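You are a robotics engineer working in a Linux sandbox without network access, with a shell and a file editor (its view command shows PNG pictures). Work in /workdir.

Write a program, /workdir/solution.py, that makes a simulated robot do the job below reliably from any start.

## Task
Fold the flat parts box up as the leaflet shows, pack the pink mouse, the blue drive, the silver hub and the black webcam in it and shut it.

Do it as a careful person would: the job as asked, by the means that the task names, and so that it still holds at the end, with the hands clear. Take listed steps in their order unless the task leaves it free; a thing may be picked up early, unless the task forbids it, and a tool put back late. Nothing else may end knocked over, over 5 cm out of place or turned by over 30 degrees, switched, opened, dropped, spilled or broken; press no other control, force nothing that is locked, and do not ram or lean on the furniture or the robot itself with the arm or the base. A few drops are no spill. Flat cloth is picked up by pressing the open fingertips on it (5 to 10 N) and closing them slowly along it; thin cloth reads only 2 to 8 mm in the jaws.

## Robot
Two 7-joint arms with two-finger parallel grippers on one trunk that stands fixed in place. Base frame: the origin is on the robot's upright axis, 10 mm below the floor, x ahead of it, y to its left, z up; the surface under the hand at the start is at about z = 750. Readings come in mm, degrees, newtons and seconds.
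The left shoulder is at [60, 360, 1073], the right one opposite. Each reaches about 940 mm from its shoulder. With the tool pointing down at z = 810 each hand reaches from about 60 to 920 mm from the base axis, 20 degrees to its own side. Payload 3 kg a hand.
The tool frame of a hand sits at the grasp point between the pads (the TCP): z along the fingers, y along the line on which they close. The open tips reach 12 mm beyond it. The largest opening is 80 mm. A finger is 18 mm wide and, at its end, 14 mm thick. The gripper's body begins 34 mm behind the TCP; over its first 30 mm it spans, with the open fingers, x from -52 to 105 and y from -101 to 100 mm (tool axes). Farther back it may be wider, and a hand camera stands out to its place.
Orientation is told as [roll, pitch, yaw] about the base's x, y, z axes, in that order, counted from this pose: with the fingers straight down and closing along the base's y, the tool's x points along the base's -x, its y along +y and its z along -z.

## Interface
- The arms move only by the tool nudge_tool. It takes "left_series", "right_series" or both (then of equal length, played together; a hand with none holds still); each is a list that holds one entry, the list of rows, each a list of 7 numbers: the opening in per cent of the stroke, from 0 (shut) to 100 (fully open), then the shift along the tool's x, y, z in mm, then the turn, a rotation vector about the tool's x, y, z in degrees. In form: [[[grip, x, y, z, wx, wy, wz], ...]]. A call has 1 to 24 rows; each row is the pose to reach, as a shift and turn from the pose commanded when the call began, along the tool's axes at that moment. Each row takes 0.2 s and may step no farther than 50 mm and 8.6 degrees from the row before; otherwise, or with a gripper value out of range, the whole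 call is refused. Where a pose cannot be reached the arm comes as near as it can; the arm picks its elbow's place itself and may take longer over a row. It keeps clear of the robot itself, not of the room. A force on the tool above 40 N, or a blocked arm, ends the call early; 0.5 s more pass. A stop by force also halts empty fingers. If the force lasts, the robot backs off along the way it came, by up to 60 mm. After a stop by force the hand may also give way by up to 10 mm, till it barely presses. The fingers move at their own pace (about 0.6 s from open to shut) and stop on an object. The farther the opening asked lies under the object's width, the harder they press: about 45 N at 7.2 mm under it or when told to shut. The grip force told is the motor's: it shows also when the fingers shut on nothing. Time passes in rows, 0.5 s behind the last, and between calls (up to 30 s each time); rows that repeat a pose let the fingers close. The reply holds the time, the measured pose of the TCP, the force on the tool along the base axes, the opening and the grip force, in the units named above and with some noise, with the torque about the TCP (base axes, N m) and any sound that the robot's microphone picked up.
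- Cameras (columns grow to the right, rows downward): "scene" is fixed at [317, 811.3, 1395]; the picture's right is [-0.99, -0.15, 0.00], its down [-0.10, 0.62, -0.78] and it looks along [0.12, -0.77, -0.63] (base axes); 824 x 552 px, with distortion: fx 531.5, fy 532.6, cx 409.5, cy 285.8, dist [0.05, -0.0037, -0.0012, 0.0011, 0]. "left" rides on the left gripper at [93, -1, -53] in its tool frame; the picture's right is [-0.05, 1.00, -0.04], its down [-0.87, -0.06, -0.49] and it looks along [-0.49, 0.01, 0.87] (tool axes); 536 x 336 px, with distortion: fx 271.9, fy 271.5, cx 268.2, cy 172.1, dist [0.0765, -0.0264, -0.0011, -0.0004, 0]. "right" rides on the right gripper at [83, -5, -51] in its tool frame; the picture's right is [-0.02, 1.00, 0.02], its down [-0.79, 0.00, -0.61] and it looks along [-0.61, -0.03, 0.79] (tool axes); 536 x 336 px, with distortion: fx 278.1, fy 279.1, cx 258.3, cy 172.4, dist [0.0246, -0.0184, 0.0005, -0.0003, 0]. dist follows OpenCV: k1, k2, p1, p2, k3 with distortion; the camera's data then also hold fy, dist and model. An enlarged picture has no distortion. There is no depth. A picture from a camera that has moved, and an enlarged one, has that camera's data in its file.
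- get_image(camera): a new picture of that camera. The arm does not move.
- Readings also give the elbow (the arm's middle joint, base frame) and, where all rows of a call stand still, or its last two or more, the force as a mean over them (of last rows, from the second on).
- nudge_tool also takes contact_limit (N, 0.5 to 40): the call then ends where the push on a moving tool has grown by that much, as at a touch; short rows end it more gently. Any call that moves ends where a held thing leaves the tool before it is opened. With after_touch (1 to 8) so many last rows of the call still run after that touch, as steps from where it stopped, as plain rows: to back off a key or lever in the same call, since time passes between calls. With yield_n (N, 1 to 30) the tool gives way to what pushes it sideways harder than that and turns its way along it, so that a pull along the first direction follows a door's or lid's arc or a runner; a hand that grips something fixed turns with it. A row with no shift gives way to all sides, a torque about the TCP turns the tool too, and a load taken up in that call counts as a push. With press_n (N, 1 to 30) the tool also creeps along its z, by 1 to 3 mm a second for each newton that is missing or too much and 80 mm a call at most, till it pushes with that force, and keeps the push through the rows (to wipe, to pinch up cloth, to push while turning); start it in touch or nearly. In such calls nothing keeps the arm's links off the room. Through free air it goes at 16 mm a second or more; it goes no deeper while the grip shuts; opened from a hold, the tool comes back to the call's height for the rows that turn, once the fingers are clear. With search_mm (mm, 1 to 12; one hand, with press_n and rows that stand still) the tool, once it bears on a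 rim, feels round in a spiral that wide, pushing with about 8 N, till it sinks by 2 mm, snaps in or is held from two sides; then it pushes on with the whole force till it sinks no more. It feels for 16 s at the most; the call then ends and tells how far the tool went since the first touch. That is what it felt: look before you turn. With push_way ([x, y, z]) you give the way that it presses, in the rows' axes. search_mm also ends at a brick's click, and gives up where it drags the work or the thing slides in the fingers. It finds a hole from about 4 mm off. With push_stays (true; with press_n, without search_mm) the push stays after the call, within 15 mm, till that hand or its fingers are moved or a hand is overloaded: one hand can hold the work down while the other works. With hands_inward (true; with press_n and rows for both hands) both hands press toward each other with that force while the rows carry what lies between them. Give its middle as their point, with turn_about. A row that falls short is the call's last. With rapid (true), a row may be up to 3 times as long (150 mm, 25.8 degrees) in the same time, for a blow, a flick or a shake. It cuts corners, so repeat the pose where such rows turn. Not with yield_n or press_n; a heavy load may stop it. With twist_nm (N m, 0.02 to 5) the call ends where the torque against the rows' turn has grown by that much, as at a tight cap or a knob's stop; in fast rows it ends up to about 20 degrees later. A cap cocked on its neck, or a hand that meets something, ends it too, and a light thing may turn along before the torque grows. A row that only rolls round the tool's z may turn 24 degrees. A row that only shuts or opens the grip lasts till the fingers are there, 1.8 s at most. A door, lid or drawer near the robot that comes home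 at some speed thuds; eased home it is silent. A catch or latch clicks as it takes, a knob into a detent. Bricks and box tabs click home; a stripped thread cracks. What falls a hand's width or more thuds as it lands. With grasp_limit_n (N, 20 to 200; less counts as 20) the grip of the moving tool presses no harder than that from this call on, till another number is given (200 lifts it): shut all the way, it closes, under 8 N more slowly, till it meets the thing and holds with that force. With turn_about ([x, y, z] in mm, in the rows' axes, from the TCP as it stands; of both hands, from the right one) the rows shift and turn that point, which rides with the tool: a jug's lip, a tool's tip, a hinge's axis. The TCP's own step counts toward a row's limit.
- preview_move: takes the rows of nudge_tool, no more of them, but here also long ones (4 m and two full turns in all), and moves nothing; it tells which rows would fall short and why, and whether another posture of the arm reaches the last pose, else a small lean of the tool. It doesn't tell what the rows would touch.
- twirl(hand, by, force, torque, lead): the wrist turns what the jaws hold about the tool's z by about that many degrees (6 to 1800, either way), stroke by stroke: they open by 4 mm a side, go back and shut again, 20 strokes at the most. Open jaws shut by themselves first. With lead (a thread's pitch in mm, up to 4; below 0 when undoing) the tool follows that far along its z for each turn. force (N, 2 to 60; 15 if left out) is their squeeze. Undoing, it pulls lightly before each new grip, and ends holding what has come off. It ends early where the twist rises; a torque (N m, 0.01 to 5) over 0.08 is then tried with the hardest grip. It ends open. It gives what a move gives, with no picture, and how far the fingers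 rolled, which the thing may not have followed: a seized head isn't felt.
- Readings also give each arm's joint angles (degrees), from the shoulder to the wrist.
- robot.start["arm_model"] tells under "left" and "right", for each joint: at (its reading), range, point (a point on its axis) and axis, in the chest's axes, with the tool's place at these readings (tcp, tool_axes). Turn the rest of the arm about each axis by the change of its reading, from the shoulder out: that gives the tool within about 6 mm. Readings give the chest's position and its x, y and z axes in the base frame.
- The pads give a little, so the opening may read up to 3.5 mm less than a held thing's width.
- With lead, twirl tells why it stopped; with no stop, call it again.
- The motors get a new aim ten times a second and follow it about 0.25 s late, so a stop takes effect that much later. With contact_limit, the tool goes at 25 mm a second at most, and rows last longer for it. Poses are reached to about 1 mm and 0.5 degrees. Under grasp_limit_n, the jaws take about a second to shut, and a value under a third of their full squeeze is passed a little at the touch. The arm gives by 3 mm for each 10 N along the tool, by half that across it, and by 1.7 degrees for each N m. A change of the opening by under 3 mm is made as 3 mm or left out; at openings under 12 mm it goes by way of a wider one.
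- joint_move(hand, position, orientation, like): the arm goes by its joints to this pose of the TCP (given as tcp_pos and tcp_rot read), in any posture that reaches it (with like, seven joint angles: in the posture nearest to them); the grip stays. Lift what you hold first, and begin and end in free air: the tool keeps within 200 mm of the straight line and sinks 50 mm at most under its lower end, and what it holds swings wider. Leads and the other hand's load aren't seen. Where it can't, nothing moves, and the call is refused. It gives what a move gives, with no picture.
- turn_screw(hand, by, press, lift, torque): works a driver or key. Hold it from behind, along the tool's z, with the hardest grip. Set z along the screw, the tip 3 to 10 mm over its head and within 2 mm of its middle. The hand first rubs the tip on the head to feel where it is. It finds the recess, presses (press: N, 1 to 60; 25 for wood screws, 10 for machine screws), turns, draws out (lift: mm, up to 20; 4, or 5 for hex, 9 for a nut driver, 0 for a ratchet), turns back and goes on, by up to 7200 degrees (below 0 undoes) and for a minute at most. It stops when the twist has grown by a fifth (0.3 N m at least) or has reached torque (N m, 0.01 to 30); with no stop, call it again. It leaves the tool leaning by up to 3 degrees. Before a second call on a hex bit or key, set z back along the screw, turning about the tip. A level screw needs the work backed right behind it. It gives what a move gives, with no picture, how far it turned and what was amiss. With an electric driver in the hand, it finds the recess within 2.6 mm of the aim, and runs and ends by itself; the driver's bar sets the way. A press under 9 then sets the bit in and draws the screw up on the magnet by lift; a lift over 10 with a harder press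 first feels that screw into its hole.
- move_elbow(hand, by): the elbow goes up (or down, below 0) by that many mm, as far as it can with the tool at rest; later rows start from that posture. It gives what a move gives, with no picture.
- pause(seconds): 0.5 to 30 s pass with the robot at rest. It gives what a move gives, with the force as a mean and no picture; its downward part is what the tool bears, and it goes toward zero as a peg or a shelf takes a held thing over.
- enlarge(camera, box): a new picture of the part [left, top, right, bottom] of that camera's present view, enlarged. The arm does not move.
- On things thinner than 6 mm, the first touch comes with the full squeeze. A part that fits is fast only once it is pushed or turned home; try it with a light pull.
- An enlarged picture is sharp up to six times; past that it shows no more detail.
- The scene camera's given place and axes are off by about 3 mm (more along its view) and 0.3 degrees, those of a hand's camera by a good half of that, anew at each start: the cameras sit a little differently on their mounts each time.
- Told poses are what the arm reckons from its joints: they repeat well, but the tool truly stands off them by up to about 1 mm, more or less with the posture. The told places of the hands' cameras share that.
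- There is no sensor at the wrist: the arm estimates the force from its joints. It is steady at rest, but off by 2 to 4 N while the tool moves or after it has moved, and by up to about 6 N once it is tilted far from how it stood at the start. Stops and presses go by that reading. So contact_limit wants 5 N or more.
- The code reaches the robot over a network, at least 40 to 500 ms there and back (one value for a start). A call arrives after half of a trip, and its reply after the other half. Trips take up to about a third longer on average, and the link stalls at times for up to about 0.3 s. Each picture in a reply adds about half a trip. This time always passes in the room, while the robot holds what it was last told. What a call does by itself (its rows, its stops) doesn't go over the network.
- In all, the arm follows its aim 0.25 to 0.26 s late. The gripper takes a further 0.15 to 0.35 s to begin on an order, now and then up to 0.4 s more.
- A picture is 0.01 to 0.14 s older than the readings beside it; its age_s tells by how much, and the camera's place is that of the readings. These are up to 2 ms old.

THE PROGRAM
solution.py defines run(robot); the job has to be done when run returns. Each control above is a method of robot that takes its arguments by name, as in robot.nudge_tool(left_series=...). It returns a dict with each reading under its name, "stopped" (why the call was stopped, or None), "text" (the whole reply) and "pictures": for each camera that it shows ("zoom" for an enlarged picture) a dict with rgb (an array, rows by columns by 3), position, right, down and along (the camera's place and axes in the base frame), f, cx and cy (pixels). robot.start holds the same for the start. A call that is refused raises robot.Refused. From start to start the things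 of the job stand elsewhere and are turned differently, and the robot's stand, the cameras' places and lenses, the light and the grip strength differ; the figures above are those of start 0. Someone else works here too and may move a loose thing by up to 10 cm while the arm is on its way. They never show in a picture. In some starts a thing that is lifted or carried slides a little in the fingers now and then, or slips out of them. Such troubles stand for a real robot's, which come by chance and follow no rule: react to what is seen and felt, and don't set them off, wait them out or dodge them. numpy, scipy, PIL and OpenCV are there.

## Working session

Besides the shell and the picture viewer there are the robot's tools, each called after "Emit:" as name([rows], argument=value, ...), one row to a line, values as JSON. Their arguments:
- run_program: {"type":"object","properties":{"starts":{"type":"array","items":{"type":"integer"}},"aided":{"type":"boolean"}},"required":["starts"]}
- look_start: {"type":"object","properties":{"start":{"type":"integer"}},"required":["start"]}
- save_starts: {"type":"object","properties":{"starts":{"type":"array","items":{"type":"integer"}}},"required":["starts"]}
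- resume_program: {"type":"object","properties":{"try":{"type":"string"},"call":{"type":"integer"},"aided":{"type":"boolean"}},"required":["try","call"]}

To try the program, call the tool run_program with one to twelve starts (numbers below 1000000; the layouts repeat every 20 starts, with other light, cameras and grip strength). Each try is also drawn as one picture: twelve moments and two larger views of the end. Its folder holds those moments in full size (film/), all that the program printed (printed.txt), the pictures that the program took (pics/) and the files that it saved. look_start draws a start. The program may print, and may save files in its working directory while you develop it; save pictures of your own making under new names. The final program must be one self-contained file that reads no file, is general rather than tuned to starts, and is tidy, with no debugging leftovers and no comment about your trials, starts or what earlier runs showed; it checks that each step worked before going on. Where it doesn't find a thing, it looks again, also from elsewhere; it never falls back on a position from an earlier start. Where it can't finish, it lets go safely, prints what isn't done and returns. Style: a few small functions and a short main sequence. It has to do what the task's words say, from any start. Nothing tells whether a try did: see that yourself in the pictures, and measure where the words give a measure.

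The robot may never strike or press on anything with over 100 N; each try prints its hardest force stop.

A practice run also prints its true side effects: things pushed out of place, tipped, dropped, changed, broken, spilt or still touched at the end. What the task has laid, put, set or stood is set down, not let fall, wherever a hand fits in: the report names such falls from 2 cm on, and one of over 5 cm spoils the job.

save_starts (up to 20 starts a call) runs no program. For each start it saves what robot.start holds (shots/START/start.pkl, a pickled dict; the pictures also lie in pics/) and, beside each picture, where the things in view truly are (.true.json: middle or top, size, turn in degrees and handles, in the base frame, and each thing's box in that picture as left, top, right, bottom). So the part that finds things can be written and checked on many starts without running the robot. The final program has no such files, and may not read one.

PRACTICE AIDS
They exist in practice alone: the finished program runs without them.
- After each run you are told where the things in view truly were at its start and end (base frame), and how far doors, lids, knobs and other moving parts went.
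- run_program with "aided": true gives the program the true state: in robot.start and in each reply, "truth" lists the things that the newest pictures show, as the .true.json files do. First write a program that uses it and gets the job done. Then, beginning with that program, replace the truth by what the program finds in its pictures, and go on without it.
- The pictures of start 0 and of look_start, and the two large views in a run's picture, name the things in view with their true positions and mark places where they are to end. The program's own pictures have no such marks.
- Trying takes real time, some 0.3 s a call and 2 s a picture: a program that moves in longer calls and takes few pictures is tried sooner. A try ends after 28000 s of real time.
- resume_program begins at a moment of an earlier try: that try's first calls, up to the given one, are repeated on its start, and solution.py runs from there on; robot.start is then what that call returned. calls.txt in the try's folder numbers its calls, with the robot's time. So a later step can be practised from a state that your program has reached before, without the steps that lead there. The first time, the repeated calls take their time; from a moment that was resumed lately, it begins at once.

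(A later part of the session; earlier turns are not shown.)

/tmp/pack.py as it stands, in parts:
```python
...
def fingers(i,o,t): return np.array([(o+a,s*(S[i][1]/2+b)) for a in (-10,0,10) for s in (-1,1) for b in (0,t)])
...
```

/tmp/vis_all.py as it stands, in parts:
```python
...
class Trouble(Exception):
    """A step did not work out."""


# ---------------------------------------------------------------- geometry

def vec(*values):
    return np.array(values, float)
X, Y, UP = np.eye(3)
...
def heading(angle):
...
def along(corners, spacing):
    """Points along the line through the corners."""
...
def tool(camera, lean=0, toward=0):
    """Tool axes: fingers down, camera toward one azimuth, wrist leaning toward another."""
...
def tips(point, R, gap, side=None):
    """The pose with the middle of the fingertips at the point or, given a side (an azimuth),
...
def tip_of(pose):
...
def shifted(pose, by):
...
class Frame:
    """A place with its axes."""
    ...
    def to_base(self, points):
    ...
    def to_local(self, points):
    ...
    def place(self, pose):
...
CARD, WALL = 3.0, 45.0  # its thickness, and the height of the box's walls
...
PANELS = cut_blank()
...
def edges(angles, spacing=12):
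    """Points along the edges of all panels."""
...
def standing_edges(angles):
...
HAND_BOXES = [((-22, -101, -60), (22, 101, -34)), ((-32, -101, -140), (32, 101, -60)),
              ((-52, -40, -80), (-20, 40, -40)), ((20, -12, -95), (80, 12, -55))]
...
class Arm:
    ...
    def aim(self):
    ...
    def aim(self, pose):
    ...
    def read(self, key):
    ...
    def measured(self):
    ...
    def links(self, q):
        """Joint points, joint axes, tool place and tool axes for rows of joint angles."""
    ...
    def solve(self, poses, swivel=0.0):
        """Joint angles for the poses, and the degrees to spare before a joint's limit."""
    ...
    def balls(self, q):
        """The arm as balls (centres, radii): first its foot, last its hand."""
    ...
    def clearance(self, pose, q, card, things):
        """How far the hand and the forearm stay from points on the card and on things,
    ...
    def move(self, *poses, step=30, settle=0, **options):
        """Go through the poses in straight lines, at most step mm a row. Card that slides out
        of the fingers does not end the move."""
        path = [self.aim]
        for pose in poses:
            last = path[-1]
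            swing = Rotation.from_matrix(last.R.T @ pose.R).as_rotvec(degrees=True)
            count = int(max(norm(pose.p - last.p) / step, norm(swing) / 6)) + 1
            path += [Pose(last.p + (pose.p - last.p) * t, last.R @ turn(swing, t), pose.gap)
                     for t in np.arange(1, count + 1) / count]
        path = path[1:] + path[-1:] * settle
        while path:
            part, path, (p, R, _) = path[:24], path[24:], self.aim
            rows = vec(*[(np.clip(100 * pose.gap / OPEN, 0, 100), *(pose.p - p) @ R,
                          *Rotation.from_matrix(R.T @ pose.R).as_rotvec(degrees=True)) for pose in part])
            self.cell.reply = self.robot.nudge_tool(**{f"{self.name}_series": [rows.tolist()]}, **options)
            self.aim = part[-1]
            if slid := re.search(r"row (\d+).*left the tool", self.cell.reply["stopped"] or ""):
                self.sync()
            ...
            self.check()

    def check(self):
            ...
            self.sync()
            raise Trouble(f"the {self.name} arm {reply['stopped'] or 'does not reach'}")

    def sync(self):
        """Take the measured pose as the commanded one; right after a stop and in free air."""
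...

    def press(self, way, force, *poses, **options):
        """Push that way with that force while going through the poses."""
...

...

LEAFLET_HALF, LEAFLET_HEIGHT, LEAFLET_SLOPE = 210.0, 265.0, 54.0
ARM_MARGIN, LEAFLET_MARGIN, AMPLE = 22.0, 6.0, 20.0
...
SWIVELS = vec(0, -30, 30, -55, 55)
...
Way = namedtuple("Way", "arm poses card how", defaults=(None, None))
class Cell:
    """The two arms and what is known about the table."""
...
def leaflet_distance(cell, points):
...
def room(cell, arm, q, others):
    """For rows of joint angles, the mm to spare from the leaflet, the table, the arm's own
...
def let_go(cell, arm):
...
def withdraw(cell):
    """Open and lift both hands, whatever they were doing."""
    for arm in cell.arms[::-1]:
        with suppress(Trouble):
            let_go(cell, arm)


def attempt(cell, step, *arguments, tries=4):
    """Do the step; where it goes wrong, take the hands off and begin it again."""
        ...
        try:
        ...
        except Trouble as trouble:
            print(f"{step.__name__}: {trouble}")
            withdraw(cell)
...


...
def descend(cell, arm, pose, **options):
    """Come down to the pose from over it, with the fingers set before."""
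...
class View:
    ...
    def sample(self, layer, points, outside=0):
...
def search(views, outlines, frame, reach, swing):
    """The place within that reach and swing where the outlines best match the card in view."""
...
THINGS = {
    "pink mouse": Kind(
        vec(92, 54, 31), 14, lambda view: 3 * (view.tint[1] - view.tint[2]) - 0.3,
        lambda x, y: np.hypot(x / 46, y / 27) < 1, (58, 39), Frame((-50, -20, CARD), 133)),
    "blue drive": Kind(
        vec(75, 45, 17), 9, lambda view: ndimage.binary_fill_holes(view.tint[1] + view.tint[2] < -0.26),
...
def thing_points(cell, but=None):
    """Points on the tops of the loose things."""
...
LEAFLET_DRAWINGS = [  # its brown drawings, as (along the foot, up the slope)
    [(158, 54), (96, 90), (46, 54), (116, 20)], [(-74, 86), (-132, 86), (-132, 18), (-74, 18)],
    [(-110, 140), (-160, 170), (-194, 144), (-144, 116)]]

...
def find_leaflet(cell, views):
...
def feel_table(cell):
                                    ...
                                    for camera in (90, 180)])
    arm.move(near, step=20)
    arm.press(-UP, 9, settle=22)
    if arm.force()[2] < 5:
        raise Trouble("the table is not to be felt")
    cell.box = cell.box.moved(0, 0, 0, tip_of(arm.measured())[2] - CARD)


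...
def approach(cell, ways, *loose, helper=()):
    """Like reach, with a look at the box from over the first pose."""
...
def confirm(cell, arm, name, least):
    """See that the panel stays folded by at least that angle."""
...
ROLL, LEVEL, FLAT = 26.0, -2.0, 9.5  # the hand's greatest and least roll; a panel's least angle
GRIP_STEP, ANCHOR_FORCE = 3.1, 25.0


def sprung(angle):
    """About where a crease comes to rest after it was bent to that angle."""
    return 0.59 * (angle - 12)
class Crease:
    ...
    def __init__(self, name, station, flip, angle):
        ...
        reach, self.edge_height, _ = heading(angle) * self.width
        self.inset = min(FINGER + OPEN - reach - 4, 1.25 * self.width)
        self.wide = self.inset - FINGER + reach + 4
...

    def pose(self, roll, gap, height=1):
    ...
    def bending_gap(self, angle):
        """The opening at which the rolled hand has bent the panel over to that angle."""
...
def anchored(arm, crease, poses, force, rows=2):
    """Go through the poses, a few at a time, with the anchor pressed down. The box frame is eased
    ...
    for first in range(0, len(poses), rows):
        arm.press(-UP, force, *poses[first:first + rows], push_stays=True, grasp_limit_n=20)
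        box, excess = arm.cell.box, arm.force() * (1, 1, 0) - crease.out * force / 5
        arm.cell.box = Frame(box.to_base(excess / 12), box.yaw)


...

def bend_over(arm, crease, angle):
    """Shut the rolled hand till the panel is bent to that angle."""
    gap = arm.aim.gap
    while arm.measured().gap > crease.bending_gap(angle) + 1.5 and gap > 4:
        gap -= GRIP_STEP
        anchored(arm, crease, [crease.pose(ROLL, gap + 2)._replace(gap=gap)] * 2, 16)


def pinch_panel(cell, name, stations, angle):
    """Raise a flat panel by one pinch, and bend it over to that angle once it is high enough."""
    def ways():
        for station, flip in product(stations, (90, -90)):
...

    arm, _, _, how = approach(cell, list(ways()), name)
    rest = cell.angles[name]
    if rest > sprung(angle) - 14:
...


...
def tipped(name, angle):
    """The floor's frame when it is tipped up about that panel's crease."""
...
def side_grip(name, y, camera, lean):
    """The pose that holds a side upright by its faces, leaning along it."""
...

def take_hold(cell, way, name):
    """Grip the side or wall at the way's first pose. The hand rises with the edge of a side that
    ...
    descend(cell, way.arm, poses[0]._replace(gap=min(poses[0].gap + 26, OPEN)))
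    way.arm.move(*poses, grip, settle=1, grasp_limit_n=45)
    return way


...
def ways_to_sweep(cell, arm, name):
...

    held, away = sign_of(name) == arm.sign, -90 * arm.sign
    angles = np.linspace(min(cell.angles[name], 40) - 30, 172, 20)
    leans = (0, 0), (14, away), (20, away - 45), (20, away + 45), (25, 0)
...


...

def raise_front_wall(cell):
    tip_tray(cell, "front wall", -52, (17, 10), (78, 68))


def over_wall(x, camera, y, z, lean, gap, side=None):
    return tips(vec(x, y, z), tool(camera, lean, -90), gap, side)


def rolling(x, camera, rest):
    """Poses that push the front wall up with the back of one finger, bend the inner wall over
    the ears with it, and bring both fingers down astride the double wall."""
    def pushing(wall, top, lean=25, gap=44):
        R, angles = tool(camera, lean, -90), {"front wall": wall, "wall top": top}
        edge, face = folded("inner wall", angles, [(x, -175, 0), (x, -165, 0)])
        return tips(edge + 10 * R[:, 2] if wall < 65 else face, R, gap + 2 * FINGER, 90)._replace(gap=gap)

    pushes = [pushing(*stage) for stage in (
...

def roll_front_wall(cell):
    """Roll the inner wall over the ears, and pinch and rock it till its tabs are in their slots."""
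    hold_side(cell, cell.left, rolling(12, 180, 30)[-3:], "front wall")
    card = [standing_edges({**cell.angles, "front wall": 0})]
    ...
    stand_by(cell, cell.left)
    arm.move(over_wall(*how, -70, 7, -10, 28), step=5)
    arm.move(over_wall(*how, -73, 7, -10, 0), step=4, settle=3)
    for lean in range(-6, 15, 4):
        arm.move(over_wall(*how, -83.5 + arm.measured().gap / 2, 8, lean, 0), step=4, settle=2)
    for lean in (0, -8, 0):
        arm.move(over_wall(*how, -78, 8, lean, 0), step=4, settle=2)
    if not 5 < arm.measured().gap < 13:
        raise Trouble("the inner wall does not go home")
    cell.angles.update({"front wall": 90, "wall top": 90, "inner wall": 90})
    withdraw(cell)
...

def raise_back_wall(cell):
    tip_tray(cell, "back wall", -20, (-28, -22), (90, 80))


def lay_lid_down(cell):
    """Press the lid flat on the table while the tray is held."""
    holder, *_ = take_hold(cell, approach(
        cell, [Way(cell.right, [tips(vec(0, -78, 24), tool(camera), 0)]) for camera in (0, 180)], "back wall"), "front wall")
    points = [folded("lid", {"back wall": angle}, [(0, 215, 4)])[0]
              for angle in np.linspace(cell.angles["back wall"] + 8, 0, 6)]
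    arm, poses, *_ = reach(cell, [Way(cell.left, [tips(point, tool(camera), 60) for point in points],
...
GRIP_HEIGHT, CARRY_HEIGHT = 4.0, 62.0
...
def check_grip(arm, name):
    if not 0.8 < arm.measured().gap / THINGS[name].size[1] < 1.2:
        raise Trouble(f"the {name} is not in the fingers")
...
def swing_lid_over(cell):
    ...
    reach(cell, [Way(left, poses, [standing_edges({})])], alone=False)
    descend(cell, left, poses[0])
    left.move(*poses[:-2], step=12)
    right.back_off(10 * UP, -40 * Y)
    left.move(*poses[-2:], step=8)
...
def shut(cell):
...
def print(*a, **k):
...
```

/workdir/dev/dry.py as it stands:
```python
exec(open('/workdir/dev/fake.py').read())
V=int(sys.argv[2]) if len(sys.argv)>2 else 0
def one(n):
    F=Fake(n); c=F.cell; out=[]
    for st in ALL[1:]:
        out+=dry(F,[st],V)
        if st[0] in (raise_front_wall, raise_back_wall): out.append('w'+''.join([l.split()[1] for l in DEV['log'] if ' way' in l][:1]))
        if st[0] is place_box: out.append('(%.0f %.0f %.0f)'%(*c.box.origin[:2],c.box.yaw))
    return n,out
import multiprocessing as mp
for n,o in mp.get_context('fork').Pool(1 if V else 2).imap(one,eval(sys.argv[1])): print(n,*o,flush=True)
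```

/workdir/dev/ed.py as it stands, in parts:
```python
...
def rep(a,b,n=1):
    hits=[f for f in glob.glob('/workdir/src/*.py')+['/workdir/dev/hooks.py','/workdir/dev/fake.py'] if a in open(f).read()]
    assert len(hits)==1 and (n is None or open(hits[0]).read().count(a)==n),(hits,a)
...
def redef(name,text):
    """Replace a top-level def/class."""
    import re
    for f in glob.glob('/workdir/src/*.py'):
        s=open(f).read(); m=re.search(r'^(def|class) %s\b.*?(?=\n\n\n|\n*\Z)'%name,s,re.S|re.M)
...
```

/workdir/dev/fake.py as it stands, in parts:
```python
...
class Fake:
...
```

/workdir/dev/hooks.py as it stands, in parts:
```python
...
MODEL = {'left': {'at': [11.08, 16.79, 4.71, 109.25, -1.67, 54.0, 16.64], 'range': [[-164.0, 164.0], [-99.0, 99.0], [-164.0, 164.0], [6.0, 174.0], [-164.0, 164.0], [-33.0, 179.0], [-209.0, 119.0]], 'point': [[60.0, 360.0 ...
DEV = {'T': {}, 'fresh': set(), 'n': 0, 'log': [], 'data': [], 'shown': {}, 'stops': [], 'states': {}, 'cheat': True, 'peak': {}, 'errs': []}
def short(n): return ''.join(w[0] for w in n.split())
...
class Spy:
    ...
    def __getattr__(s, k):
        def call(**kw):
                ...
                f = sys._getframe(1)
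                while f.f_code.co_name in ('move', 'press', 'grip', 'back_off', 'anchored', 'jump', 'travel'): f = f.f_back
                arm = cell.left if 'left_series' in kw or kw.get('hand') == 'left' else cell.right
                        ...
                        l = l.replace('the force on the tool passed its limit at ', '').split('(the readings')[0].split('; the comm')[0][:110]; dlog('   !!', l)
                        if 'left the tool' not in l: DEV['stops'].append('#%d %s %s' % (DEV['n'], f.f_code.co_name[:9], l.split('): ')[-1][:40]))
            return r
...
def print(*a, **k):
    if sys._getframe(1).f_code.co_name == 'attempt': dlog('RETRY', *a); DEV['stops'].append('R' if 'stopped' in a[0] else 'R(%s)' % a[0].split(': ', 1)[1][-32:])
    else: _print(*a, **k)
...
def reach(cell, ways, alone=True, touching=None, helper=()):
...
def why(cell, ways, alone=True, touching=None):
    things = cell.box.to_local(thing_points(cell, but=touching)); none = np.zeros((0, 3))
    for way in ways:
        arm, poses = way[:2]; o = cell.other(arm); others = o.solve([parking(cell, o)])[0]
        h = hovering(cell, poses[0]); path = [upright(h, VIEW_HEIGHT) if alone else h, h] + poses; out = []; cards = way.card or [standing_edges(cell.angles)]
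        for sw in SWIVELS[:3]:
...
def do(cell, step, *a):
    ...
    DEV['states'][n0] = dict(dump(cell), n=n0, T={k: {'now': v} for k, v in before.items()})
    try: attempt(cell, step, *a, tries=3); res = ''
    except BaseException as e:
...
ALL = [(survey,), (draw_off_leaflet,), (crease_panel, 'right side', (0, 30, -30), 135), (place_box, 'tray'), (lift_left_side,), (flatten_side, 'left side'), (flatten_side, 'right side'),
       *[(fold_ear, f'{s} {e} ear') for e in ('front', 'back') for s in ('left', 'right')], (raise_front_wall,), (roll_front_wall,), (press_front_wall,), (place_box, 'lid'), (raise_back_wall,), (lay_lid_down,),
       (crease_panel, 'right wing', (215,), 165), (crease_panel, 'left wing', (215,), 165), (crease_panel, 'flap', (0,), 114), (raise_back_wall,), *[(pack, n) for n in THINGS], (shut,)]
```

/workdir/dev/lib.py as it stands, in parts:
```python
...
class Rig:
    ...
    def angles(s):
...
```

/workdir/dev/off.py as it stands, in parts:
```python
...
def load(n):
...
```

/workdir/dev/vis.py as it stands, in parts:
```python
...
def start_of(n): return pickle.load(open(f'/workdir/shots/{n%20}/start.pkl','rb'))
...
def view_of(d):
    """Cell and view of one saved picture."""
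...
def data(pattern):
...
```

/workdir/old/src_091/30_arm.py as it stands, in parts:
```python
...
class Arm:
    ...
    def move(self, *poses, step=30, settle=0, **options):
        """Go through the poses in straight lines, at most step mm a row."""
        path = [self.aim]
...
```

```bash
cd /workdir && export OMP_NUM_THREADS=1 && ls runs/106_start20/pics; cp $(ls runs/106_start20/pics/*zoom*.png | head -1) pics/m2.png; cat > /tmp/a.py <<'E'
exec(open('/workdir/dev/vis.py').read())
for n,d in data('103_start20'):
    if d['n']==291: break
cell,v=view_of(d); L,R=cell.arms
T=Frame(Frame((754,41,750),-18).to_base((-96.5,0,0)),-18); print(T.origin,cell.leaflet.origin,cell.leaflet.yaw)
s,e=vec(-22.7,-21.4,-0.1,145.7,-0.2,55.8,-22.7),vec(31,34.9,8.8,102.9,9.1,33,-52.9)
for F in (cell.leaflet,T):
  cell.leaflet=F
  for t in (.66,.68,.7,.72,.76):
    q=(s*(1-t)+e*t); _,_,p,RR=R.links(q[None]); b,r=R.balls(q)
    print(t,(leaflet_distance(cell,b[0])-r).min().round(),[leaflet_distance(cell,p[0]+vec(*product(*zip(*bx)))@RR[0].T).min().round() for bx in HAND_BOXES])
for n,d in data('10[13]_*'):
    if d['tag'][1].startswith('crease_panel rs') and n!=globals().get('last'):
        last=n; t=d['T']['box leaflet']; o,y=d['state']['leaflet']; T=Frame(Frame((*t['centre'][:2],o[2]),t['yaw']+90).to_base((-96.5,0,0)),t['yaw']+90); print(n,t['size'],T.to_local(o),(y-T.yaw).round(1))
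E
python3 /tmp/a.py
```

```text
000_left.json
000_left.png
000_right.json
000_right.png
000_scene.json
000_scene.png
014_zoom.json
014_zoom.png
[662.2  70.8 750. ] [659.7  77.8 749.9] -19.79152141775644
0.66 40.0 [np.float64(30.0), np.float64(34.0), np.float64(61.0), np.float64(111.0)]
0.68 31.0 [np.float64(17.0), np.float64(29.0), np.float64(63.0), np.float64(106.0)]
0.7 25.0 [np.float64(15.0), np.float64(30.0), np.float64(66.0), np.float64(103.0)]
0.72 24.0 [np.float64(17.0), np.float64(32.0), np.float64(68.0), np.float64(102.0)]
0.76 27.0 [np.float64(20.0), np.float64(35.0), np.float64(74.0), np.float64(104.0)]
0.66 46.0 [np.float64(34.0), np.float64(42.0), np.float64(70.0), np.float64(119.0)]
0.68 38.0 [np.float64(25.0), np.float64(38.0), np.float64(71.0), np.float64(115.0)]
0.7 33.0 [np.float64(24.0), np.float64(39.0), np.float64(74.0), np.float64(112.0)]
0.72 33.0 [np.float64(25.0), np.float64(40.0), np.float64(76.0), np.float64(111.0)]
0.76 35.0 [np.float64(29.0), np.float64(44.0), np.float64(81.0), np.float64(113.0)]
101/20 [420.0, 193.0, 265.0] [-5.1  5.8  0. ] -1.5
101/22 [420.0, 193.0, 265.0] [-5.5  1.1  0. ] -1.3
101/26 [420.0, 193.0, 265.0] [-6.1  4.3  0. ] -1.6
101/32 [420.0, 193.0, 265.0] [-6.5 -0.8  0. ] 0.1
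101/35 [420.0, 193.0, 265.0] [-3.3 -0.9  0. ] 0.4
101/37 [420.0, 193.0, 265.0] [-7.5  2.2  0. ] -1.1
103/20 [420.0, 193.0, 265.0] [-4.6  5.8  0. ] -1.8
103/22 [420.0, 193.0, 265.0] [-5.7  0.7  0. ] -1.3
103/32 [420.0, 193.0, 265.0] [-6.3 -1.2  0. ] -0.0
103/35 [420.0, 193.0, 265.0] [-2.7 -0.9  0. ] 0.3
103/38 [420.0, 193.0, 265.0] [-6.2 -2.8  0. ] -0.3
```

View /workdir/pics/m2.png

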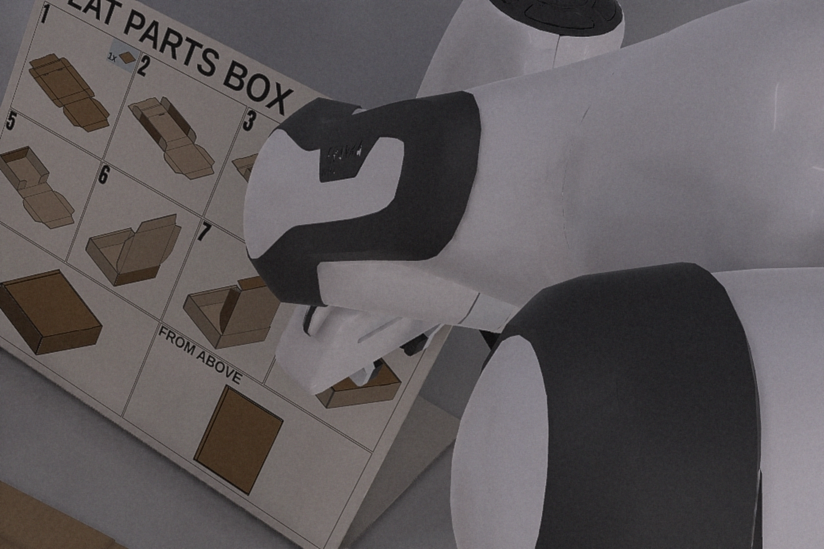

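```bash
cd /workdir && export OMP_NUM_THREADS=1 && cat > /tmp/a.py <<'E'
exec(open('/workdir/dev/vis.py').read())
import PIL.Image
ims=[]
def over(p,rgb,t):
    F=Frame(t['centre'],t['yaw']+90)
    pts=F.to_base(along([(-96.5,-210,-132),(-96.5,210,-132),(96.5,210,133),(96.5,-210,133),(-96.5,-210,-132),(96.5,-210,-132),(96.5,210,-132),(-96.5,210,-132)],8))
    c=(pts-p['position'])@vec(p['right'],p['down'],p['along']).T
    u=cv2.projectPoints(c,np.zeros(3),np.zeros(3),vec((p['f'],0,p['cx']),(0,p.get('fy',p['f']),p['cy']),(0,0,1)),vec(*p.get('dist',[0]*5)))[0][:,0]
    im=np.clip(rgb[...,::-1]*1.4,0,255).astype(np.uint8).copy()
    for q in u: cv2.circle(im,tuple(np.int32(q)),1,(0,0,255),-1)
    return im,u
p=start_of(0)['pictures']['scene']; t=dict(centre=(754,41,882),yaw=-108)
im,u=over(p,p['rgb'],t); ims.append(cv2.resize(im[100:380,70:380],(608,549)))
j=json.load(open('runs/106_start20/pics/014_zoom.json')); print(list(j))
im,u=over(j,np.array(PIL.Image.open('runs/106_start20/pics/014_zoom.png'))[...,:3],t); ims.append(cv2.resize(im[:,:608],(608,549)))
cv2.imwrite('pics/m2.png',np.hstack(ims))
E
python3 /tmp/a.py
```

```text
['position', 'right', 'down', 'along', 'f', 'cx', 'cy', 'age_s']
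```

View /workdir/pics/m2.png

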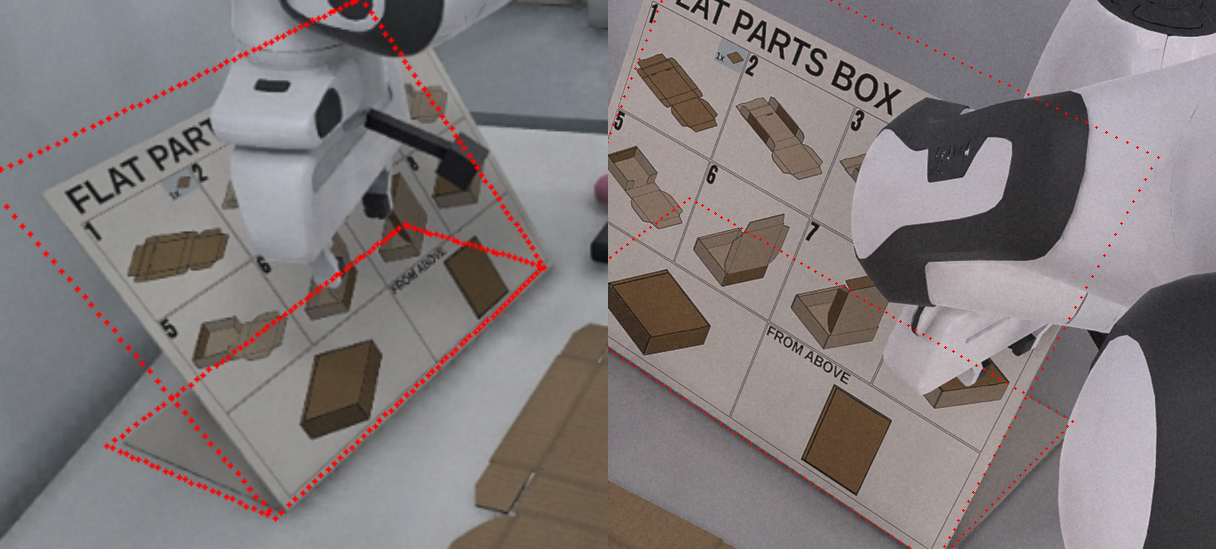

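```bash
cd /workdir && export OMP_NUM_THREADS=1 && cat > /tmp/a.py <<'E'
exec(open('/workdir/dev/vis.py').read())
p=start_of(0)['pictures']['scene']; F=Frame(Frame((754,41,750),-18).to_base((-96.5,0,0)),-18)
K=vec((p['f'],0,p['cx']),(0,p['fy'],p['cy']),(0,0,1))
for px in ((70+43/1.961,100+191/1.961),(70+284/1.961,100+514/1.961)):
    r=vec(*cv2.undistortPoints(vec(px)[None],K,vec(*p['dist']))[0,0],1)@vec(p['right'],p['down'],p['along'])@F.R; o=F.to_local(p['position'])
    print([o+r*(z-o[2])/r[2] for z in (265,0)], o+r*(210-o[1])/r[1])
# rectify the face from hand pictures with the true frame
rows=[]
V=[]
for n,d in data('103_*'):
    if d['tag'][1]=='survey' and d['tag'][0]=='lookouts':
        c,v=view_of(d); t=d['T']['box leaflet']; V.append((v,Frame(Frame((*t['centre'][:2],t['foot_top_z'][0]),t['yaw']+90).to_base((-96.5,0,0)),t['yaw']+90)))
print(len(V))
for sl in (54,58,60,62,64,66):
    cos,sin,_=heading(sl); up,y=np.mgrid[200:-10:-1.,220:-220:-1.]; P=np.dstack([up*cos,y,up*sin])
    S=np.array([v.sample(np.where(v.seen,v.card,np.nan),T.to_base(P),np.nan) for v,T in V])
    print(sl,np.nanmean(np.nanvar(S,0)).round(4))
    if sl==62: m=np.nanmean(S,0)
im=np.uint8(np.nan_to_num(m)>0)
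for c in cv2.findContours(im,cv2.RETR_EXTERNAL,cv2.CHAIN_APPROX_NONE)[0]:
    if cv2.contourArea(c)>900: print(cv2.contourArea(c),[(220-int(a),200-int(b)) for a,b in cv2.approxPolyDP(cv2.convexHull(c),3,True)[:,0]])
cv2.imwrite('pics/m2.png',np.uint8(127+127*np.nan_to_num(m)))
E
python3 /tmp/a.py 2>&1 | grep -v -i warn
```

```text
[array([140.9, 201.5, 265. ]), array([627.7, -74.7,   0. ])] [126.  210.  273.1]
[array([-230.6,  365.3,  265. ]), array([ -3. , 203.3,   0. ])] [-12.4 210.   11. ]
Traceback (most recent call last):
  File "/tmp/a.py", line 12, in <module>
    c,v=view_of(d); t=d['T']['box leaflet']; V.append((v,Frame(Frame((*t['centre'][:2],t['foot_top_z'][0]),t['yaw']+90).to_base((-96.5,0,0)),t['yaw']+90)))
                      ~~~~~~^^^^^^^^^^^^^^^
KeyError: 'box leaflet'
```

View /workdir/pics/m2.png

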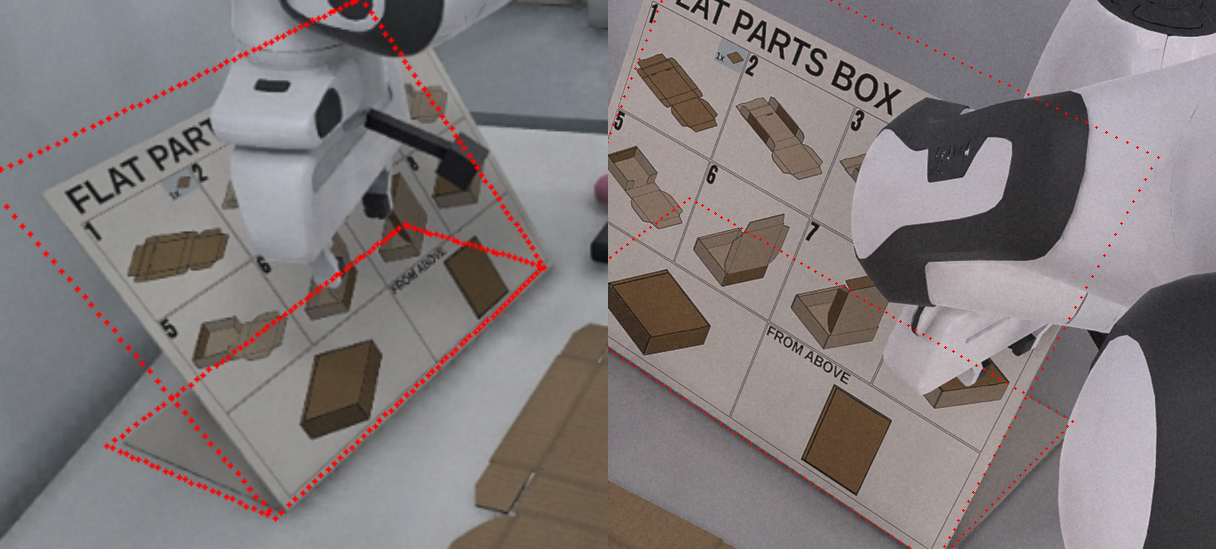

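```bash
cd /workdir && export OMP_NUM_THREADS=1 && sed -i "s/d\['tag'\]\[0\]=='lookouts':/'box leaflet' in d['fresh']:/" /tmp/a.py && python3 /tmp/a.py 2>&1 | grep -v -i -E "warn|np.nan"
```

```text
[array([140.9, 201.5, 265. ]), array([627.7, -74.7,   0. ])] [126.  210.  273.1]
[array([-230.6,  365.3,  265. ]), array([ -3. , 203.3,   0. ])] [-12.4 210.   11. ]
7
54 0.009
58 0.0073
60 0.0066
62 0.0059
64 0.0055
66 0.0055
2941.0 [(-79, 78), (-101, 80), (-116, 67), (-128, 50), (-126, 16), (-74, 18), (-74, 67)]
3469.5 [(48, 58), (55, 47), (96, 18), (113, 21), (150, 38), (147, 55), (91, 81), (53, 68)]
1288.0 [(20, 162), (20, 128), (28, 118), (48, 106), (71, 122), (64, 137), (29, 161)]
1197.0 [(-62, 164), (-78, 126), (-64, 115), (-43, 114), (-39, 118), (-39, 136)]
```

View /workdir/pics/m2.png

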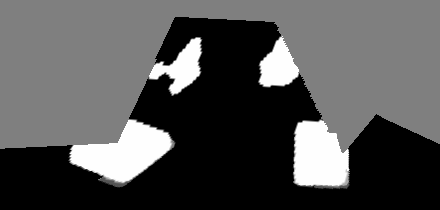

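```bash
cd /workdir && export OMP_NUM_THREADS=1 && cat > /tmp/a.py <<'E'
exec(open('/workdir/dev/vis.py').read())
D=list(data('10[13]_*')); TT={}
for n,d in D:
    t=d['T'].get('box leaflet')
    if t and n not in TT: TT[n]=Frame(Frame((*t['centre'][:2],t['foot_top_z'][0]),t['yaw']+90).to_base((-96.5,0,0)),t['yaw']+90)
V=[(view_of(d)[1],TT[n],n,d['tag'][0]) for n,d in D if d['tag'][1]=='survey']
print(len(V))
for sl in (60,62,64,66):
    cos,sin,_=heading(sl); up,y=np.mgrid[200:-10:-1.,220:-220:-1.]; P=np.dstack([up*cos,y,up*sin])
    S=np.array([v.sample(np.where(v.seen,v.card,np.nan),T.to_base(P),np.nan) for v,T,*_ in V])
    print(sl,np.nanmean(np.nanvar(S,0)).round(4))
    if sl==62: m=np.nanmean(S,0)
im=np.uint8(np.nan_to_num(m)>0)
for c in cv2.findContours(im,cv2.RETR_EXTERNAL,cv2.CHAIN_APPROX_NONE)[0]:
    if cv2.contourArea(c)>900: print(cv2.contourArea(c),[(220-int(a),200-int(b)) for a,b in cv2.approxPolyDP(cv2.convexHull(c),3,True)[:,0]])
E
python3 /tmp/a.py 2>&1 | grep -v -i -E "warn|np.nan"
```

```text
99
60 0.0472
62 0.0442
64 0.0557
66 0.0728
3482.5 [(-125, 80), (-129, 67), (-127, 18), (-78, 16), (-74, 27), (-76, 79)]
4611.0 [(104, 88), (48, 65), (48, 55), (97, 18), (143, 34), (152, 43), (144, 60)]
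1559.5 [(190, 148), (170, 161), (118, 139), (113, 130), (124, 121), (143, 120)]
1892.0 [(19, 163), (20, 128), (44, 108), (79, 124), (38, 160)]
2921.5 [(-194, 151), (-189, 137), (-157, 115), (-120, 125), (-109, 136), (-114, 145), (-147, 169)]
2382.5 [(-82, 175), (-82, 128), (-56, 108), (-33, 114), (-23, 124), (-24, 130), (-61, 170), (-76, 177)]
```

```bash
cd /workdir && grep -H -B14 -A3 '!! stopped' runs/103_*/log.txt | grep -B14 -A3 -E "descend.*" | grep -B13 -A2 ' 55 N' | cut -c6-150; echo; grep -H -B3 -A1 '!! stopped' runs/10[13]_*/log.txt | grep -B2 -A1 take_hold | cut -c6-150
```

```text
103_start32/log.txt-#268 views_ove r -101,-49,110 ln0 F0,1,0 g0.0:28N box+1,+2,-0.1
103_start32/log.txt-#269 LOOK True {'lbe': -34} 
103_start32/log.txt-#270 descend r -102,-47,111 ln30 F1,0,-0 g45.9:0N 
103_start32/log.txt-#271 descend r -101,-48,110 ln30 F2,-0,-0 g45.9:0N 
103_start32/log.txt-#272 descend r -101,-48,51 ln30 F2,-2,1 g45.9:0N 
103_start32/log.txt-#273 descend r -101,-48,25 ln30 F2,-1,1 g45.9:0N 
103_start32/log.txt-#274 take_hold r -101,-49,26 ln30 F1,-1,1 g2.6:37N ls=90
103_start32/log.txt-#275 reach l -141,85,110 ln25 F-1,1,1 g79.9:0N 
103_start32/log.txt-   way 12 of 15
103_start32/log.txt-#276 descend l -141,85,110 ln25 F-1,1,1 g0.0:29N 
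103_start32/log.txt-#277 descend l -141,85,110 ln25 F-1,1,1 g0.0:28N 
103_start32/log.txt-#278 descend l -141,85,50 ln25 F-3,2,3 g0.0:28N 
103_start32/log.txt-#279 descend l -140,85,30 ln24 F-2,-0,12 g9.6:0N box+1,-2,+0.2 TILT1 lbe=-12
103_start32/log.txt:   !! stopped in row 4 (left hand): 55 N 
103_start32/log.txt-RETRY fold_ear: the left arm stopped in row 4 (left hand): the force on the tool passed its limit at 55 N (the readings are f
103_start32/log.txt-#280 let_go r -101,-49,26 ln30 F2,-1,0 g31.7:0N box+1,-2,+0.2 lbe=-25
103_start32/log.txt-#281 rise r -101,-48,110 ln30 F2,-2,1 g31.7:0N box+1,-2,+0.2

101_start32/log.txt-#152 descend l 101,45,47 ln0 F-1,1,2 g68.0:0N box+2,+0,-0.3
101_start32/log.txt-#153 descend l 102,45,23 ln0 F-1,0,1 g68.0:0N box+2,+0,-0.3
101_start32/log.txt-#154 take_hold l 101,45,29 ln0 F-2,1,4 g2.3:37N rs=90
101_start32/log.txt:   !! stopped in row 7 (left hand): 41 N 


103_start20/log.txt-#295 descend l 102,48,26 ln30 F-1,1,-1 g35.2:0N 
103_start20/log.txt-#296 take_hold l 102,48,26 ln30 F-1,1,-0 g2.8:28N box+1,-1,+0.5
103_start20/log.txt-#297 reach r 217,-289,187 ln8 F0,-1,0 g32.0:0N 


103_start32/log.txt-#705 descend l 102,-20,26 ln28 F-4,-1,1 g34.6:0N 
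103_start32/log.txt-#706 take_hold l 102,-20,26 ln28 F-3,1,2 g2.6:36N 
103_start32/log.txt-#707 tip_tray l 101,63,106 ln38 F1,1,2 g0.0:29N box+1,+33,+1.5 bw=17

103_start38/log.txt-#127 descend l 102,45,47 ln0 F1,-1,1 g68.6:0N 
103_start38/log.txt-#128 descend l 101,45,22 ln0 F-0,2,2 g68.6:0N 
103_start38/log.txt-#129 take_hold l 101,45,29 ln0 F-0,0,2 g2.3:39N rs=91
103_start38/log.txt:   !! stopped in row 7 (left hand): 40 N 
```

```bash
cd /workdir && cp -r src old/src_103
cat > /tmp/e.py <<'E'
import sys; sys.path.insert(0,'dev')
from ed import *
rep("import re\n","")
rep('''    """A step did not work out."""
''','''    """A step did not work out."""


class Slip(Trouble):
    """Something slid out of the fingers."""
''')
rep('''        """Go through the poses in straight lines, at most step mm a row. Card that slides out
        of the fingers does not end the move."""''','''        """Go through the poses in straight lines, at most step mm a row."""''')
rep('''            if slid := re.search(r"row (\\d+).*left the tool", self.cell.reply["stopped"] or ""):
                self.sync()
                return self.move(*part[min(int(slid[1]), len(part)) - 1:], *path, step=step, **options)
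''','')
rep('''            raise Trouble(f"the {self.name} arm {reply['stopped'] or 'does not reach'}")
''','''            why = reply["stopped"] or "does not reach"
            raise (Slip if "left the tool" in why else Trouble)(f"the {self.name} arm {why}")
''')
rep('''    def press(self, way,''','''    def lower(self, height, step):
        """Lower the fingertips to that height, or till something is felt."""
        with suppress(Trouble):
            self.move(shifted(self.aim, UP * (height - tip_of(self.aim)[2])), step=step, contact_limit=7)

    def press(self, way,''')
rep("210.0, 265.0, 54.0","210.0, 265.0, 62.0")
rep('''    [(158, 54), (96, 90), (46, 54), (116, 20)], [(-74, 86), (-132, 86), (-132, 18), (-74, 18)],
    [(-110, 140), (-160, 170), (-194, 144), (-144, 116)]]''','''    [(156, 45), (104, 89), (44, 60), (98, 17)], [(-75, 80), (-128, 80), (-128, 17), (-75, 17)],
    [(-106, 135), (-147, 170), (-198, 147), (-157, 114)]]''')
rep('''    arm.move(near, step=20)
    arm.press(-UP, 9, settle=22)
''','''    arm.move(near, step=20)
    arm.lower(-14, step=1.7)
    arm.press(-UP, 9, settle=15)
''')
rep('''        arm.press(-UP, force, *poses[first:first + rows], push_stays=True, grasp_limit_n=20)
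''','''        with suppress(Slip):
            arm.press(-UP, force, *poses[first:first + rows], push_stays=True, grasp_limit_n=20)
''')
rep("1.25 * self.width)","1.25 * self.width + angle / 8)")
redef('bend_over','''
def bend_over(arm, crease, angle):
    """Shut the rolled hand till the panel is bent to that angle."""
    for gap in np.arange(0, arm.aim.gap - GRIP_STEP, GRIP_STEP)[::-1]:
        if arm.measured().gap < crease.bending_gap(angle) + 1.5:
            break
        anchored(arm, crease, [crease.pose(ROLL, gap + 2)._replace(gap=gap)] * 2, 16)
''')
rep('''GRIP_STEP, ANCHOR_FORCE = 3.1, 25.0
''','''GRIP_STEP, ANCHOR_FORCE = 3.1, 25.0
PINCHES = {  # for each panel: where along its crease it may be pinched, and how far it is bent
    "right side": ((0, 30, -30), 135), "flap": ((0,), 116),
    "right wing": ((215,), 170), "left wing": ((215,), 170)}
''')
rep('''def pinch_panel(cell, name, stations, angle):
    """Raise a flat panel by one pinch, and bend it over to that angle once it is high enough."""
''','''def pinch_panel(cell, name):
    """Raise a flat panel by one pinch, and bend it over once it is high enough. Tells whether it
    stood up already."""
''')
rep('''    arm, _, _, how = approach(cell, list(ways()), name)
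''','''    stations, angle = PINCHES[name]
    arm, _, _, how = approach(cell, list(ways()), name)
''')
redef('crease_panel','''
def crease_panel(cell, name):
    if not any(attempt(cell, pinch_panel, name) for _ in range(8)):
        raise Trouble(f"the {name} does not stay up")
''')
rep('''    way.arm.move(*poses, grip, settle=1, grasp_limit_n=45)
''','''    way.arm.move(*poses, grip._replace(gap=9), settle=1, grasp_limit_n=45)
    way.arm.grip(0)
    if way.arm.measured().gap < 1:
        raise Trouble(f"the {name} is not in the fingers")
''')
rep("min(cell.angles[name], 40) - 30, 172, 20)","min(cell.angles[name], 40) - 42, 172, 20)")
redef('tip_tray','''
def ways_to_tip(cell, name, y, leans, angles):
    """Ways to fold a wall that lies on the table by tipping the floor up, held by its right side."""
    for angle, lean, camera in product(angles, leans, (90, -90)):
        grip, stages = side_grip("right side", y, camera, lean), np.linspace(0, angle, 8)
        yield Way(cell.left, [tipped(name, stage).place(grip) for stage in stages],
                  [tipped(name, stage).to_base(edges({**cell.angles, name: stage})) for stage in stages])
''')
redef('raise_front_wall','''
def raise_front_wall(cell):
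    """The right hand keeps the wall on the table while the left one tips the floor up and back."""
    holds = [over_wall(x, camera, -108, 9, lean, 14)
             for lean, x, camera in product((30, 42), (-8, -20), (180, 0))]
    ways = list(ways_to_tip(cell, "front wall", 0, (30, 18), (64,)))
    left, poses, card, _ = take_hold(cell, approach(cell, ways, helper=holds[:1]), "right side")
    right, (hold,), *_ = reach(cell, [Way(cell.right, [hold], card[-1:]) for hold in holds],
                               alone=False, helper=poses)
    descend(cell, right, hold)
    right.press(-UP, 14, settle=7, push_stays=True)
    left.move(*poses, *poses[::-1])
    cell.angles["front wall"] = sprung(64)
    withdraw(cell)
    confirm(cell, left, "front wall", 14)
''')
redef('raise_back_wall','''
def raise_back_wall(cell):
    """The lid's weight keeps the wall on the table while the tray is tipped up and back."""
    ways = list(ways_to_tip(cell, "back wall", -20, (-28, -22), (90, 80)))
    arm, poses, *_ = take_hold(cell, approach(cell, ways), "right side")
    arm.move(*poses, *poses[::-1])
    cell.angles["back wall"] = 25
    let_go(cell, arm)
    confirm(cell, arm, "back wall", 12)
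''')
redef('over_wall','')
rep('''def take_hold(cell''','''def over_wall(x, camera, y, z, lean, gap, side=None):
    """A pose at the front wall, leaning away from the box."""
    return tips(vec(x, y, z), tool(camera, lean, -90), gap, side)


def take_hold(cell''')
rep('''    arm.move(over_wall(*how, -70, 7, -10, 28), step=5)
    arm.move(over_wall(*how, -73, 7, -10, 0), step=4, settle=3)
    for lean in range(-6, 15, 4):
        arm.move(over_wall(*how, -83.5 + arm.measured().gap / 2, 8, lean, 0), step=4, settle=2)
    for lean in (0, -8, 0):
        arm.move(over_wall(*how, -78, 8, lean, 0), step=4, settle=2)
    if not 5 < arm.measured().gap < 13:
        raise Trouble("the inner wall does not go home")
''','''    rock_home(arm, *how)
''')
rep('''def roll_front_wall(cell):
    """Roll the inner wall over the ears, and pinch and rock it till its tabs are in their slots."""
''','''def rock_home(arm, x, camera):
    """Pinch the double wall and rock it, which draws the inner wall's tabs down into their slots."""
    arm.move(over_wall(x, camera, -70, 7, -10, 28), step=5)
    arm.move(over_wall(x, camera, -73, 7, -10, 0), step=4, settle=3)
    rocks = 0
    for lean in (-6, -2, 2, 6, *[0, -9] * 8):
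        gap = arm.measured().gap
        arm.move(over_wall(x, camera, gap / 2 - 83, 8, lean, 0), step=4, settle=2)
        if rocks == 3:
            return
        rocks += lean == -9 and 2 * CARD < gap < 3.5 * CARD
    raise Trouble("the inner wall does not go home")


def roll_front_wall(cell):
    """Roll the inner wall over the ears and lock it."""
''')
rep("0.8 < arm.measured().gap / THINGS","0.65 < arm.measured().gap / THINGS")
rep('''    with suppress(Trouble):
        arm.move(shifted(arm.aim, UP * (GRIP_HEIGHT + 2 - tip_of(arm.aim)[2])), step=4, contact_limit=8)
''','''    arm.lower(GRIP_HEIGHT + 2, step=4)
''')
rep('''    things = cell.box.to_local(thing_points(cell, but=touching))
    scores''','''    things = cell.box.to_local(thing_points(cell, but=touching))
    if touching:
        things = np.vstack([things, standing_edges(cell.angles)])
    scores''')
rep('''    descend(cell, left, poses[0])
''','''    descend(cell, left, poses[0])
    cell.angles.update({"back wall": sprung(90), "lid": sprung(40)})
''')
rep("def attempt(cell, step, *arguments, tries=4)","def attempt(cell, step, *arguments, tries=5)")
open('src/90_job.py','w').write('''# ---------------------------------------------------------------- the job

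STEPS = [
    (survey,), (draw_off_leaflet,),
    (crease_panel, "right side"), (place_box, "tray"), (lift_left_side,),
    (flatten_side, "left side"), (flatten_side, "right side"),
    *[(fold_ear, f"{side} {end} ear") for end in ("front", "back") for side in ("left", "right")],
    (raise_front_wall,), (roll_front_wall,), (press_front_wall,),
    (place_box, "lid"), (raise_back_wall,), (lay_lid_down,),
    *[(crease_panel, name) for name in ("right wing", "left wing", "flap")], (raise_back_wall,),
    *[(pack, name) for name in THINGS],
    (shut,),
]


def run(robot):
    cell = Cell(robot)
    for done, step in enumerate(STEPS):
        try:
            attempt(cell, *step)
        except Trouble:
            print("Not done:", "; ".join(described(*left) for left in STEPS[done:]))
            return
    print("The box is folded, packed and shut.")
''')
rep('''def attempt(cell, step, *arguments, tries=5):''','''def described(step, *arguments):
    return ": ".join([step.__name__.replace("_", " "), *arguments])


def attempt(cell, step, *arguments, tries=5):''')
rep('''print(f"{step.__name__}: {trouble}")''','''print(f"{described(step, *arguments)} failed: {trouble}")''')
s=open('dev/hooks.py').read(); s=s[:s.index('ALL = [')]+'ALL = STEPS\n'; s=s.replace("'cheat': True","'cheat': False").replace("tries=3)","tries=4)").replace("'back_off', 'anchored', 'jump'","'back_off', 'lower', 'anchored', 'jump'").replace("a[0].split(': ', 1)[1]","a[0].split('failed: ', 1)[1]")
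s=s.replace("if 'left the tool' not in l: DEV","if f.f_code.co_name not in ('set_down', 'feel_table', 'bend_over') or 'limit' in r['text'] and 'passed its' in r['text']: DEV")
open('dev/hooks.py','w').write(s)
E
python3 /tmp/e.py && export OMP_NUM_THREADS=1 && cat > /tmp/a.py <<'E'
exec(open('/workdir/dev/vis.py').read())
D=list(data('10[13]_*')); TT={}
for n,d in D:
    t=d['T'].get('box leaflet')
    if t and n not in TT: TT[n]=Frame(Frame((*t['centre'][:2],t['foot_top_z'][0]),t['yaw']+90).to_base((-96.5,0,0)),t['yaw']+90)
for n,T in TT.items():
    V=[view_of(d) for m,d in D if m==n and d['tag'][0]=='lookouts' and d['tag'][1]=='survey'][:2]; c=V[0][0]; c.box=Frame((0,0,T.origin[2]))
    find_leaflet(c,iter([v for _,v in V])); print(n,T.to_local(c.leaflet.origin),(c.leaflet.yaw-T.yaw).round(1))
E
python3 /tmp/a.py; timeout 500 python3 dev/dry.py "[0,2,15,12]"
```

```text
101/20 [-1.7  2.3  0. ] -0.8
101/22 [-1.1 -1.9  0. ] 0.5
101/26 [-0.5  0.4  0. ] -0.5
101/32 [-2.2 -1.4  0. ] 0.2
101/35 [ 0.8 -1.2  0. ] 1.1
101/37 [-6.3 -0.8  0. ] 1.7
103/20 [-1.5  2.3  0. ] -0.8
103/22 [-1.2 -2.3  0. ] 0.7
103/32 [-2.1 -1.7  0. ] 0.4
103/35 [ 0.3 -1.3  0. ] 1.1
103/38 [-1.7 -3.2  0. ] 0.6
0 (458 199 -5) rfw/raise_f-40 w0 (478 192 -17) w0 w4
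2 (565 136 -3) rfw/raise_f-40 w0 (558 149 -13) w0 w4
15 (556 202 2) rfw/raise_f-40 w0 (556 135 -6) w0 w4
12 (445 311 13) rfw/raise_f-40 w0 (405 364 -3) w0 w4
```

```bash
cd /workdir && export OMP_NUM_THREADS=1 && cat > /tmp/a.py <<'E'
exec(open('/workdir/dev/fake.py').read())
res={}
for n,b in ((0,(458,199,-5)),(2,(565,136,-3)),(12,(445,311,13))):
    F=Fake(n); c=F.cell; c.box=Frame((b[0],b[1],c.box.origin[2]),b[2]); L,R=c.arms
    c.angles.update({k:90 for k in PANELS if 'ear' in k or 'side' in k})
    for y,lean in product((0,50),(35,25)):
      for cam,w in zip((90,-90),ways_to_tip(c,'front wall',y,(lean,),(60,))):
        QL=[L.solve(w.poses,s) for s in SWIVELS]; cl=min(map(L.clearance,w.poses,QL[0][0],w.card,cycle([np.zeros((0,3))])))
        for x,rc,rl,tw in product((-8,-20),(180,0),(35,48),(-90,-110)):
            h=tips(vec(x,-108,6),tool(rc+tw+90,rl,tw),14); best=-99; cr=0
            for s in SWIVELS:
                q,sp=R.solve([h],s)
                if sp[0]<2: continue
                cr=R.clearance(h,q[0],w.card[-1],np.zeros((0,3)))
                ql,spl=QL[0]
                if spl.min()>2: best=max(best,room(c,R,q,ql)[0])
            res.setdefault((y,lean,cam,x,rc,rl,tw),[]).append((round(best),round(cl),round(cr)))
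for k in sorted(res,key=lambda k:-min(r[0] for r in res[k]))[:24]: print(k,res[k])
E
python3 /tmp/a.py
```

```text
(50, 35, 90, -20, 180, 48, -90) [(17, 8, -2), (17, 5, -2), (17, 10, -2)]
(50, 35, 90, -20, 0, 48, -90) [(17, 8, -2), (17, 5, -2), (17, 10, -2)]
(50, 35, 90, -8, 180, 48, -90) [(13, 8, -2), (13, 5, -2), (13, 10, -2)]
(50, 35, 90, -8, 0, 48, -90) [(13, 8, -2), (13, 5, -2), (13, 10, -2)]
(50, 25, 90, -20, 180, 48, -90) [(7, 15, -2), (7, 15, -2), (7, 15, -2)]
(50, 25, 90, -20, 0, 48, -90) [(7, 15, -2), (7, 15, -2), (7, 15, -2)]
(50, 25, 90, -8, 180, 48, -90) [(2, 15, -2), (2, 15, -2), (2, 15, -2)]
(50, 25, 90, -8, 0, 48, -90) [(2, 15, -2), (2, 15, -2), (2, 15, -2)]
(50, 35, 90, -20, 180, 35, -110) [(0, 8, -1), (0, 5, -1), (0, 10, -4)]
(50, 35, 90, -20, 0, 35, -110) [(0, 8, 4), (0, 5, 4), (0, 10, 4)]
(50, 35, 90, -20, 180, 35, -90) [(-1, 8, 9), (-1, 5, 9), (-1, 10, 9)]
(50, 35, 90, -20, 0, 35, -90) [(-1, 8, 9), (-1, 5, 9), (-1, 10, 9)]
(50, 35, 90, -8, 180, 35, -110) [(-6, 8, -4), (-6, 5, -3), (-6, 10, -7)]
(50, 35, 90, -8, 0, 35, -110) [(-6, 8, 4), (-6, 5, 4), (-6, 10, 4)]
(50, 35, 90, -8, 180, 35, -90) [(-7, 8, 9), (-7, 5, 9), (-7, 10, 9)]
(50, 35, 90, -8, 0, 35, -90) [(-7, 8, 9), (-7, 5, 9), (-7, 10, 9)]
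(50, 25, 90, -20, 180, 35, -110) [(-9, 15, -1), (-9, 15, -1), (-9, 15, -4)]
(50, 25, 90, -20, 0, 35, -110) [(-9, 15, 4), (-9, 15, 4), (-9, 15, 4)]
(50, 25, 90, -20, 180, 35, -90) [(-12, 15, 9), (-12, 15, 9), (-12, 15, 9)]
(50, 25, 90, -20, 0, 35, -90) [(-12, 15, 9), (-12, 15, 9), (-12, 15, 9)]
(50, 25, 90, -8, 180, 35, -110) [(-16, 15, -4), (-16, 15, -3), (-16, 15, -7)]
(50, 25, 90, -8, 0, 35, -110) [(-16, 15, 4), (-16, 15, 4), (-16, 15, 4)]
(50, 25, 90, -8, 180, 35, -90) [(-18, 15, 9), (-18, 15, 9), (-18, 15, 9)]
(50, 25, 90, -8, 0, 35, -90) [(-18, 15, 9), (-18, 15, 9), (-18, 15, 9)]
```

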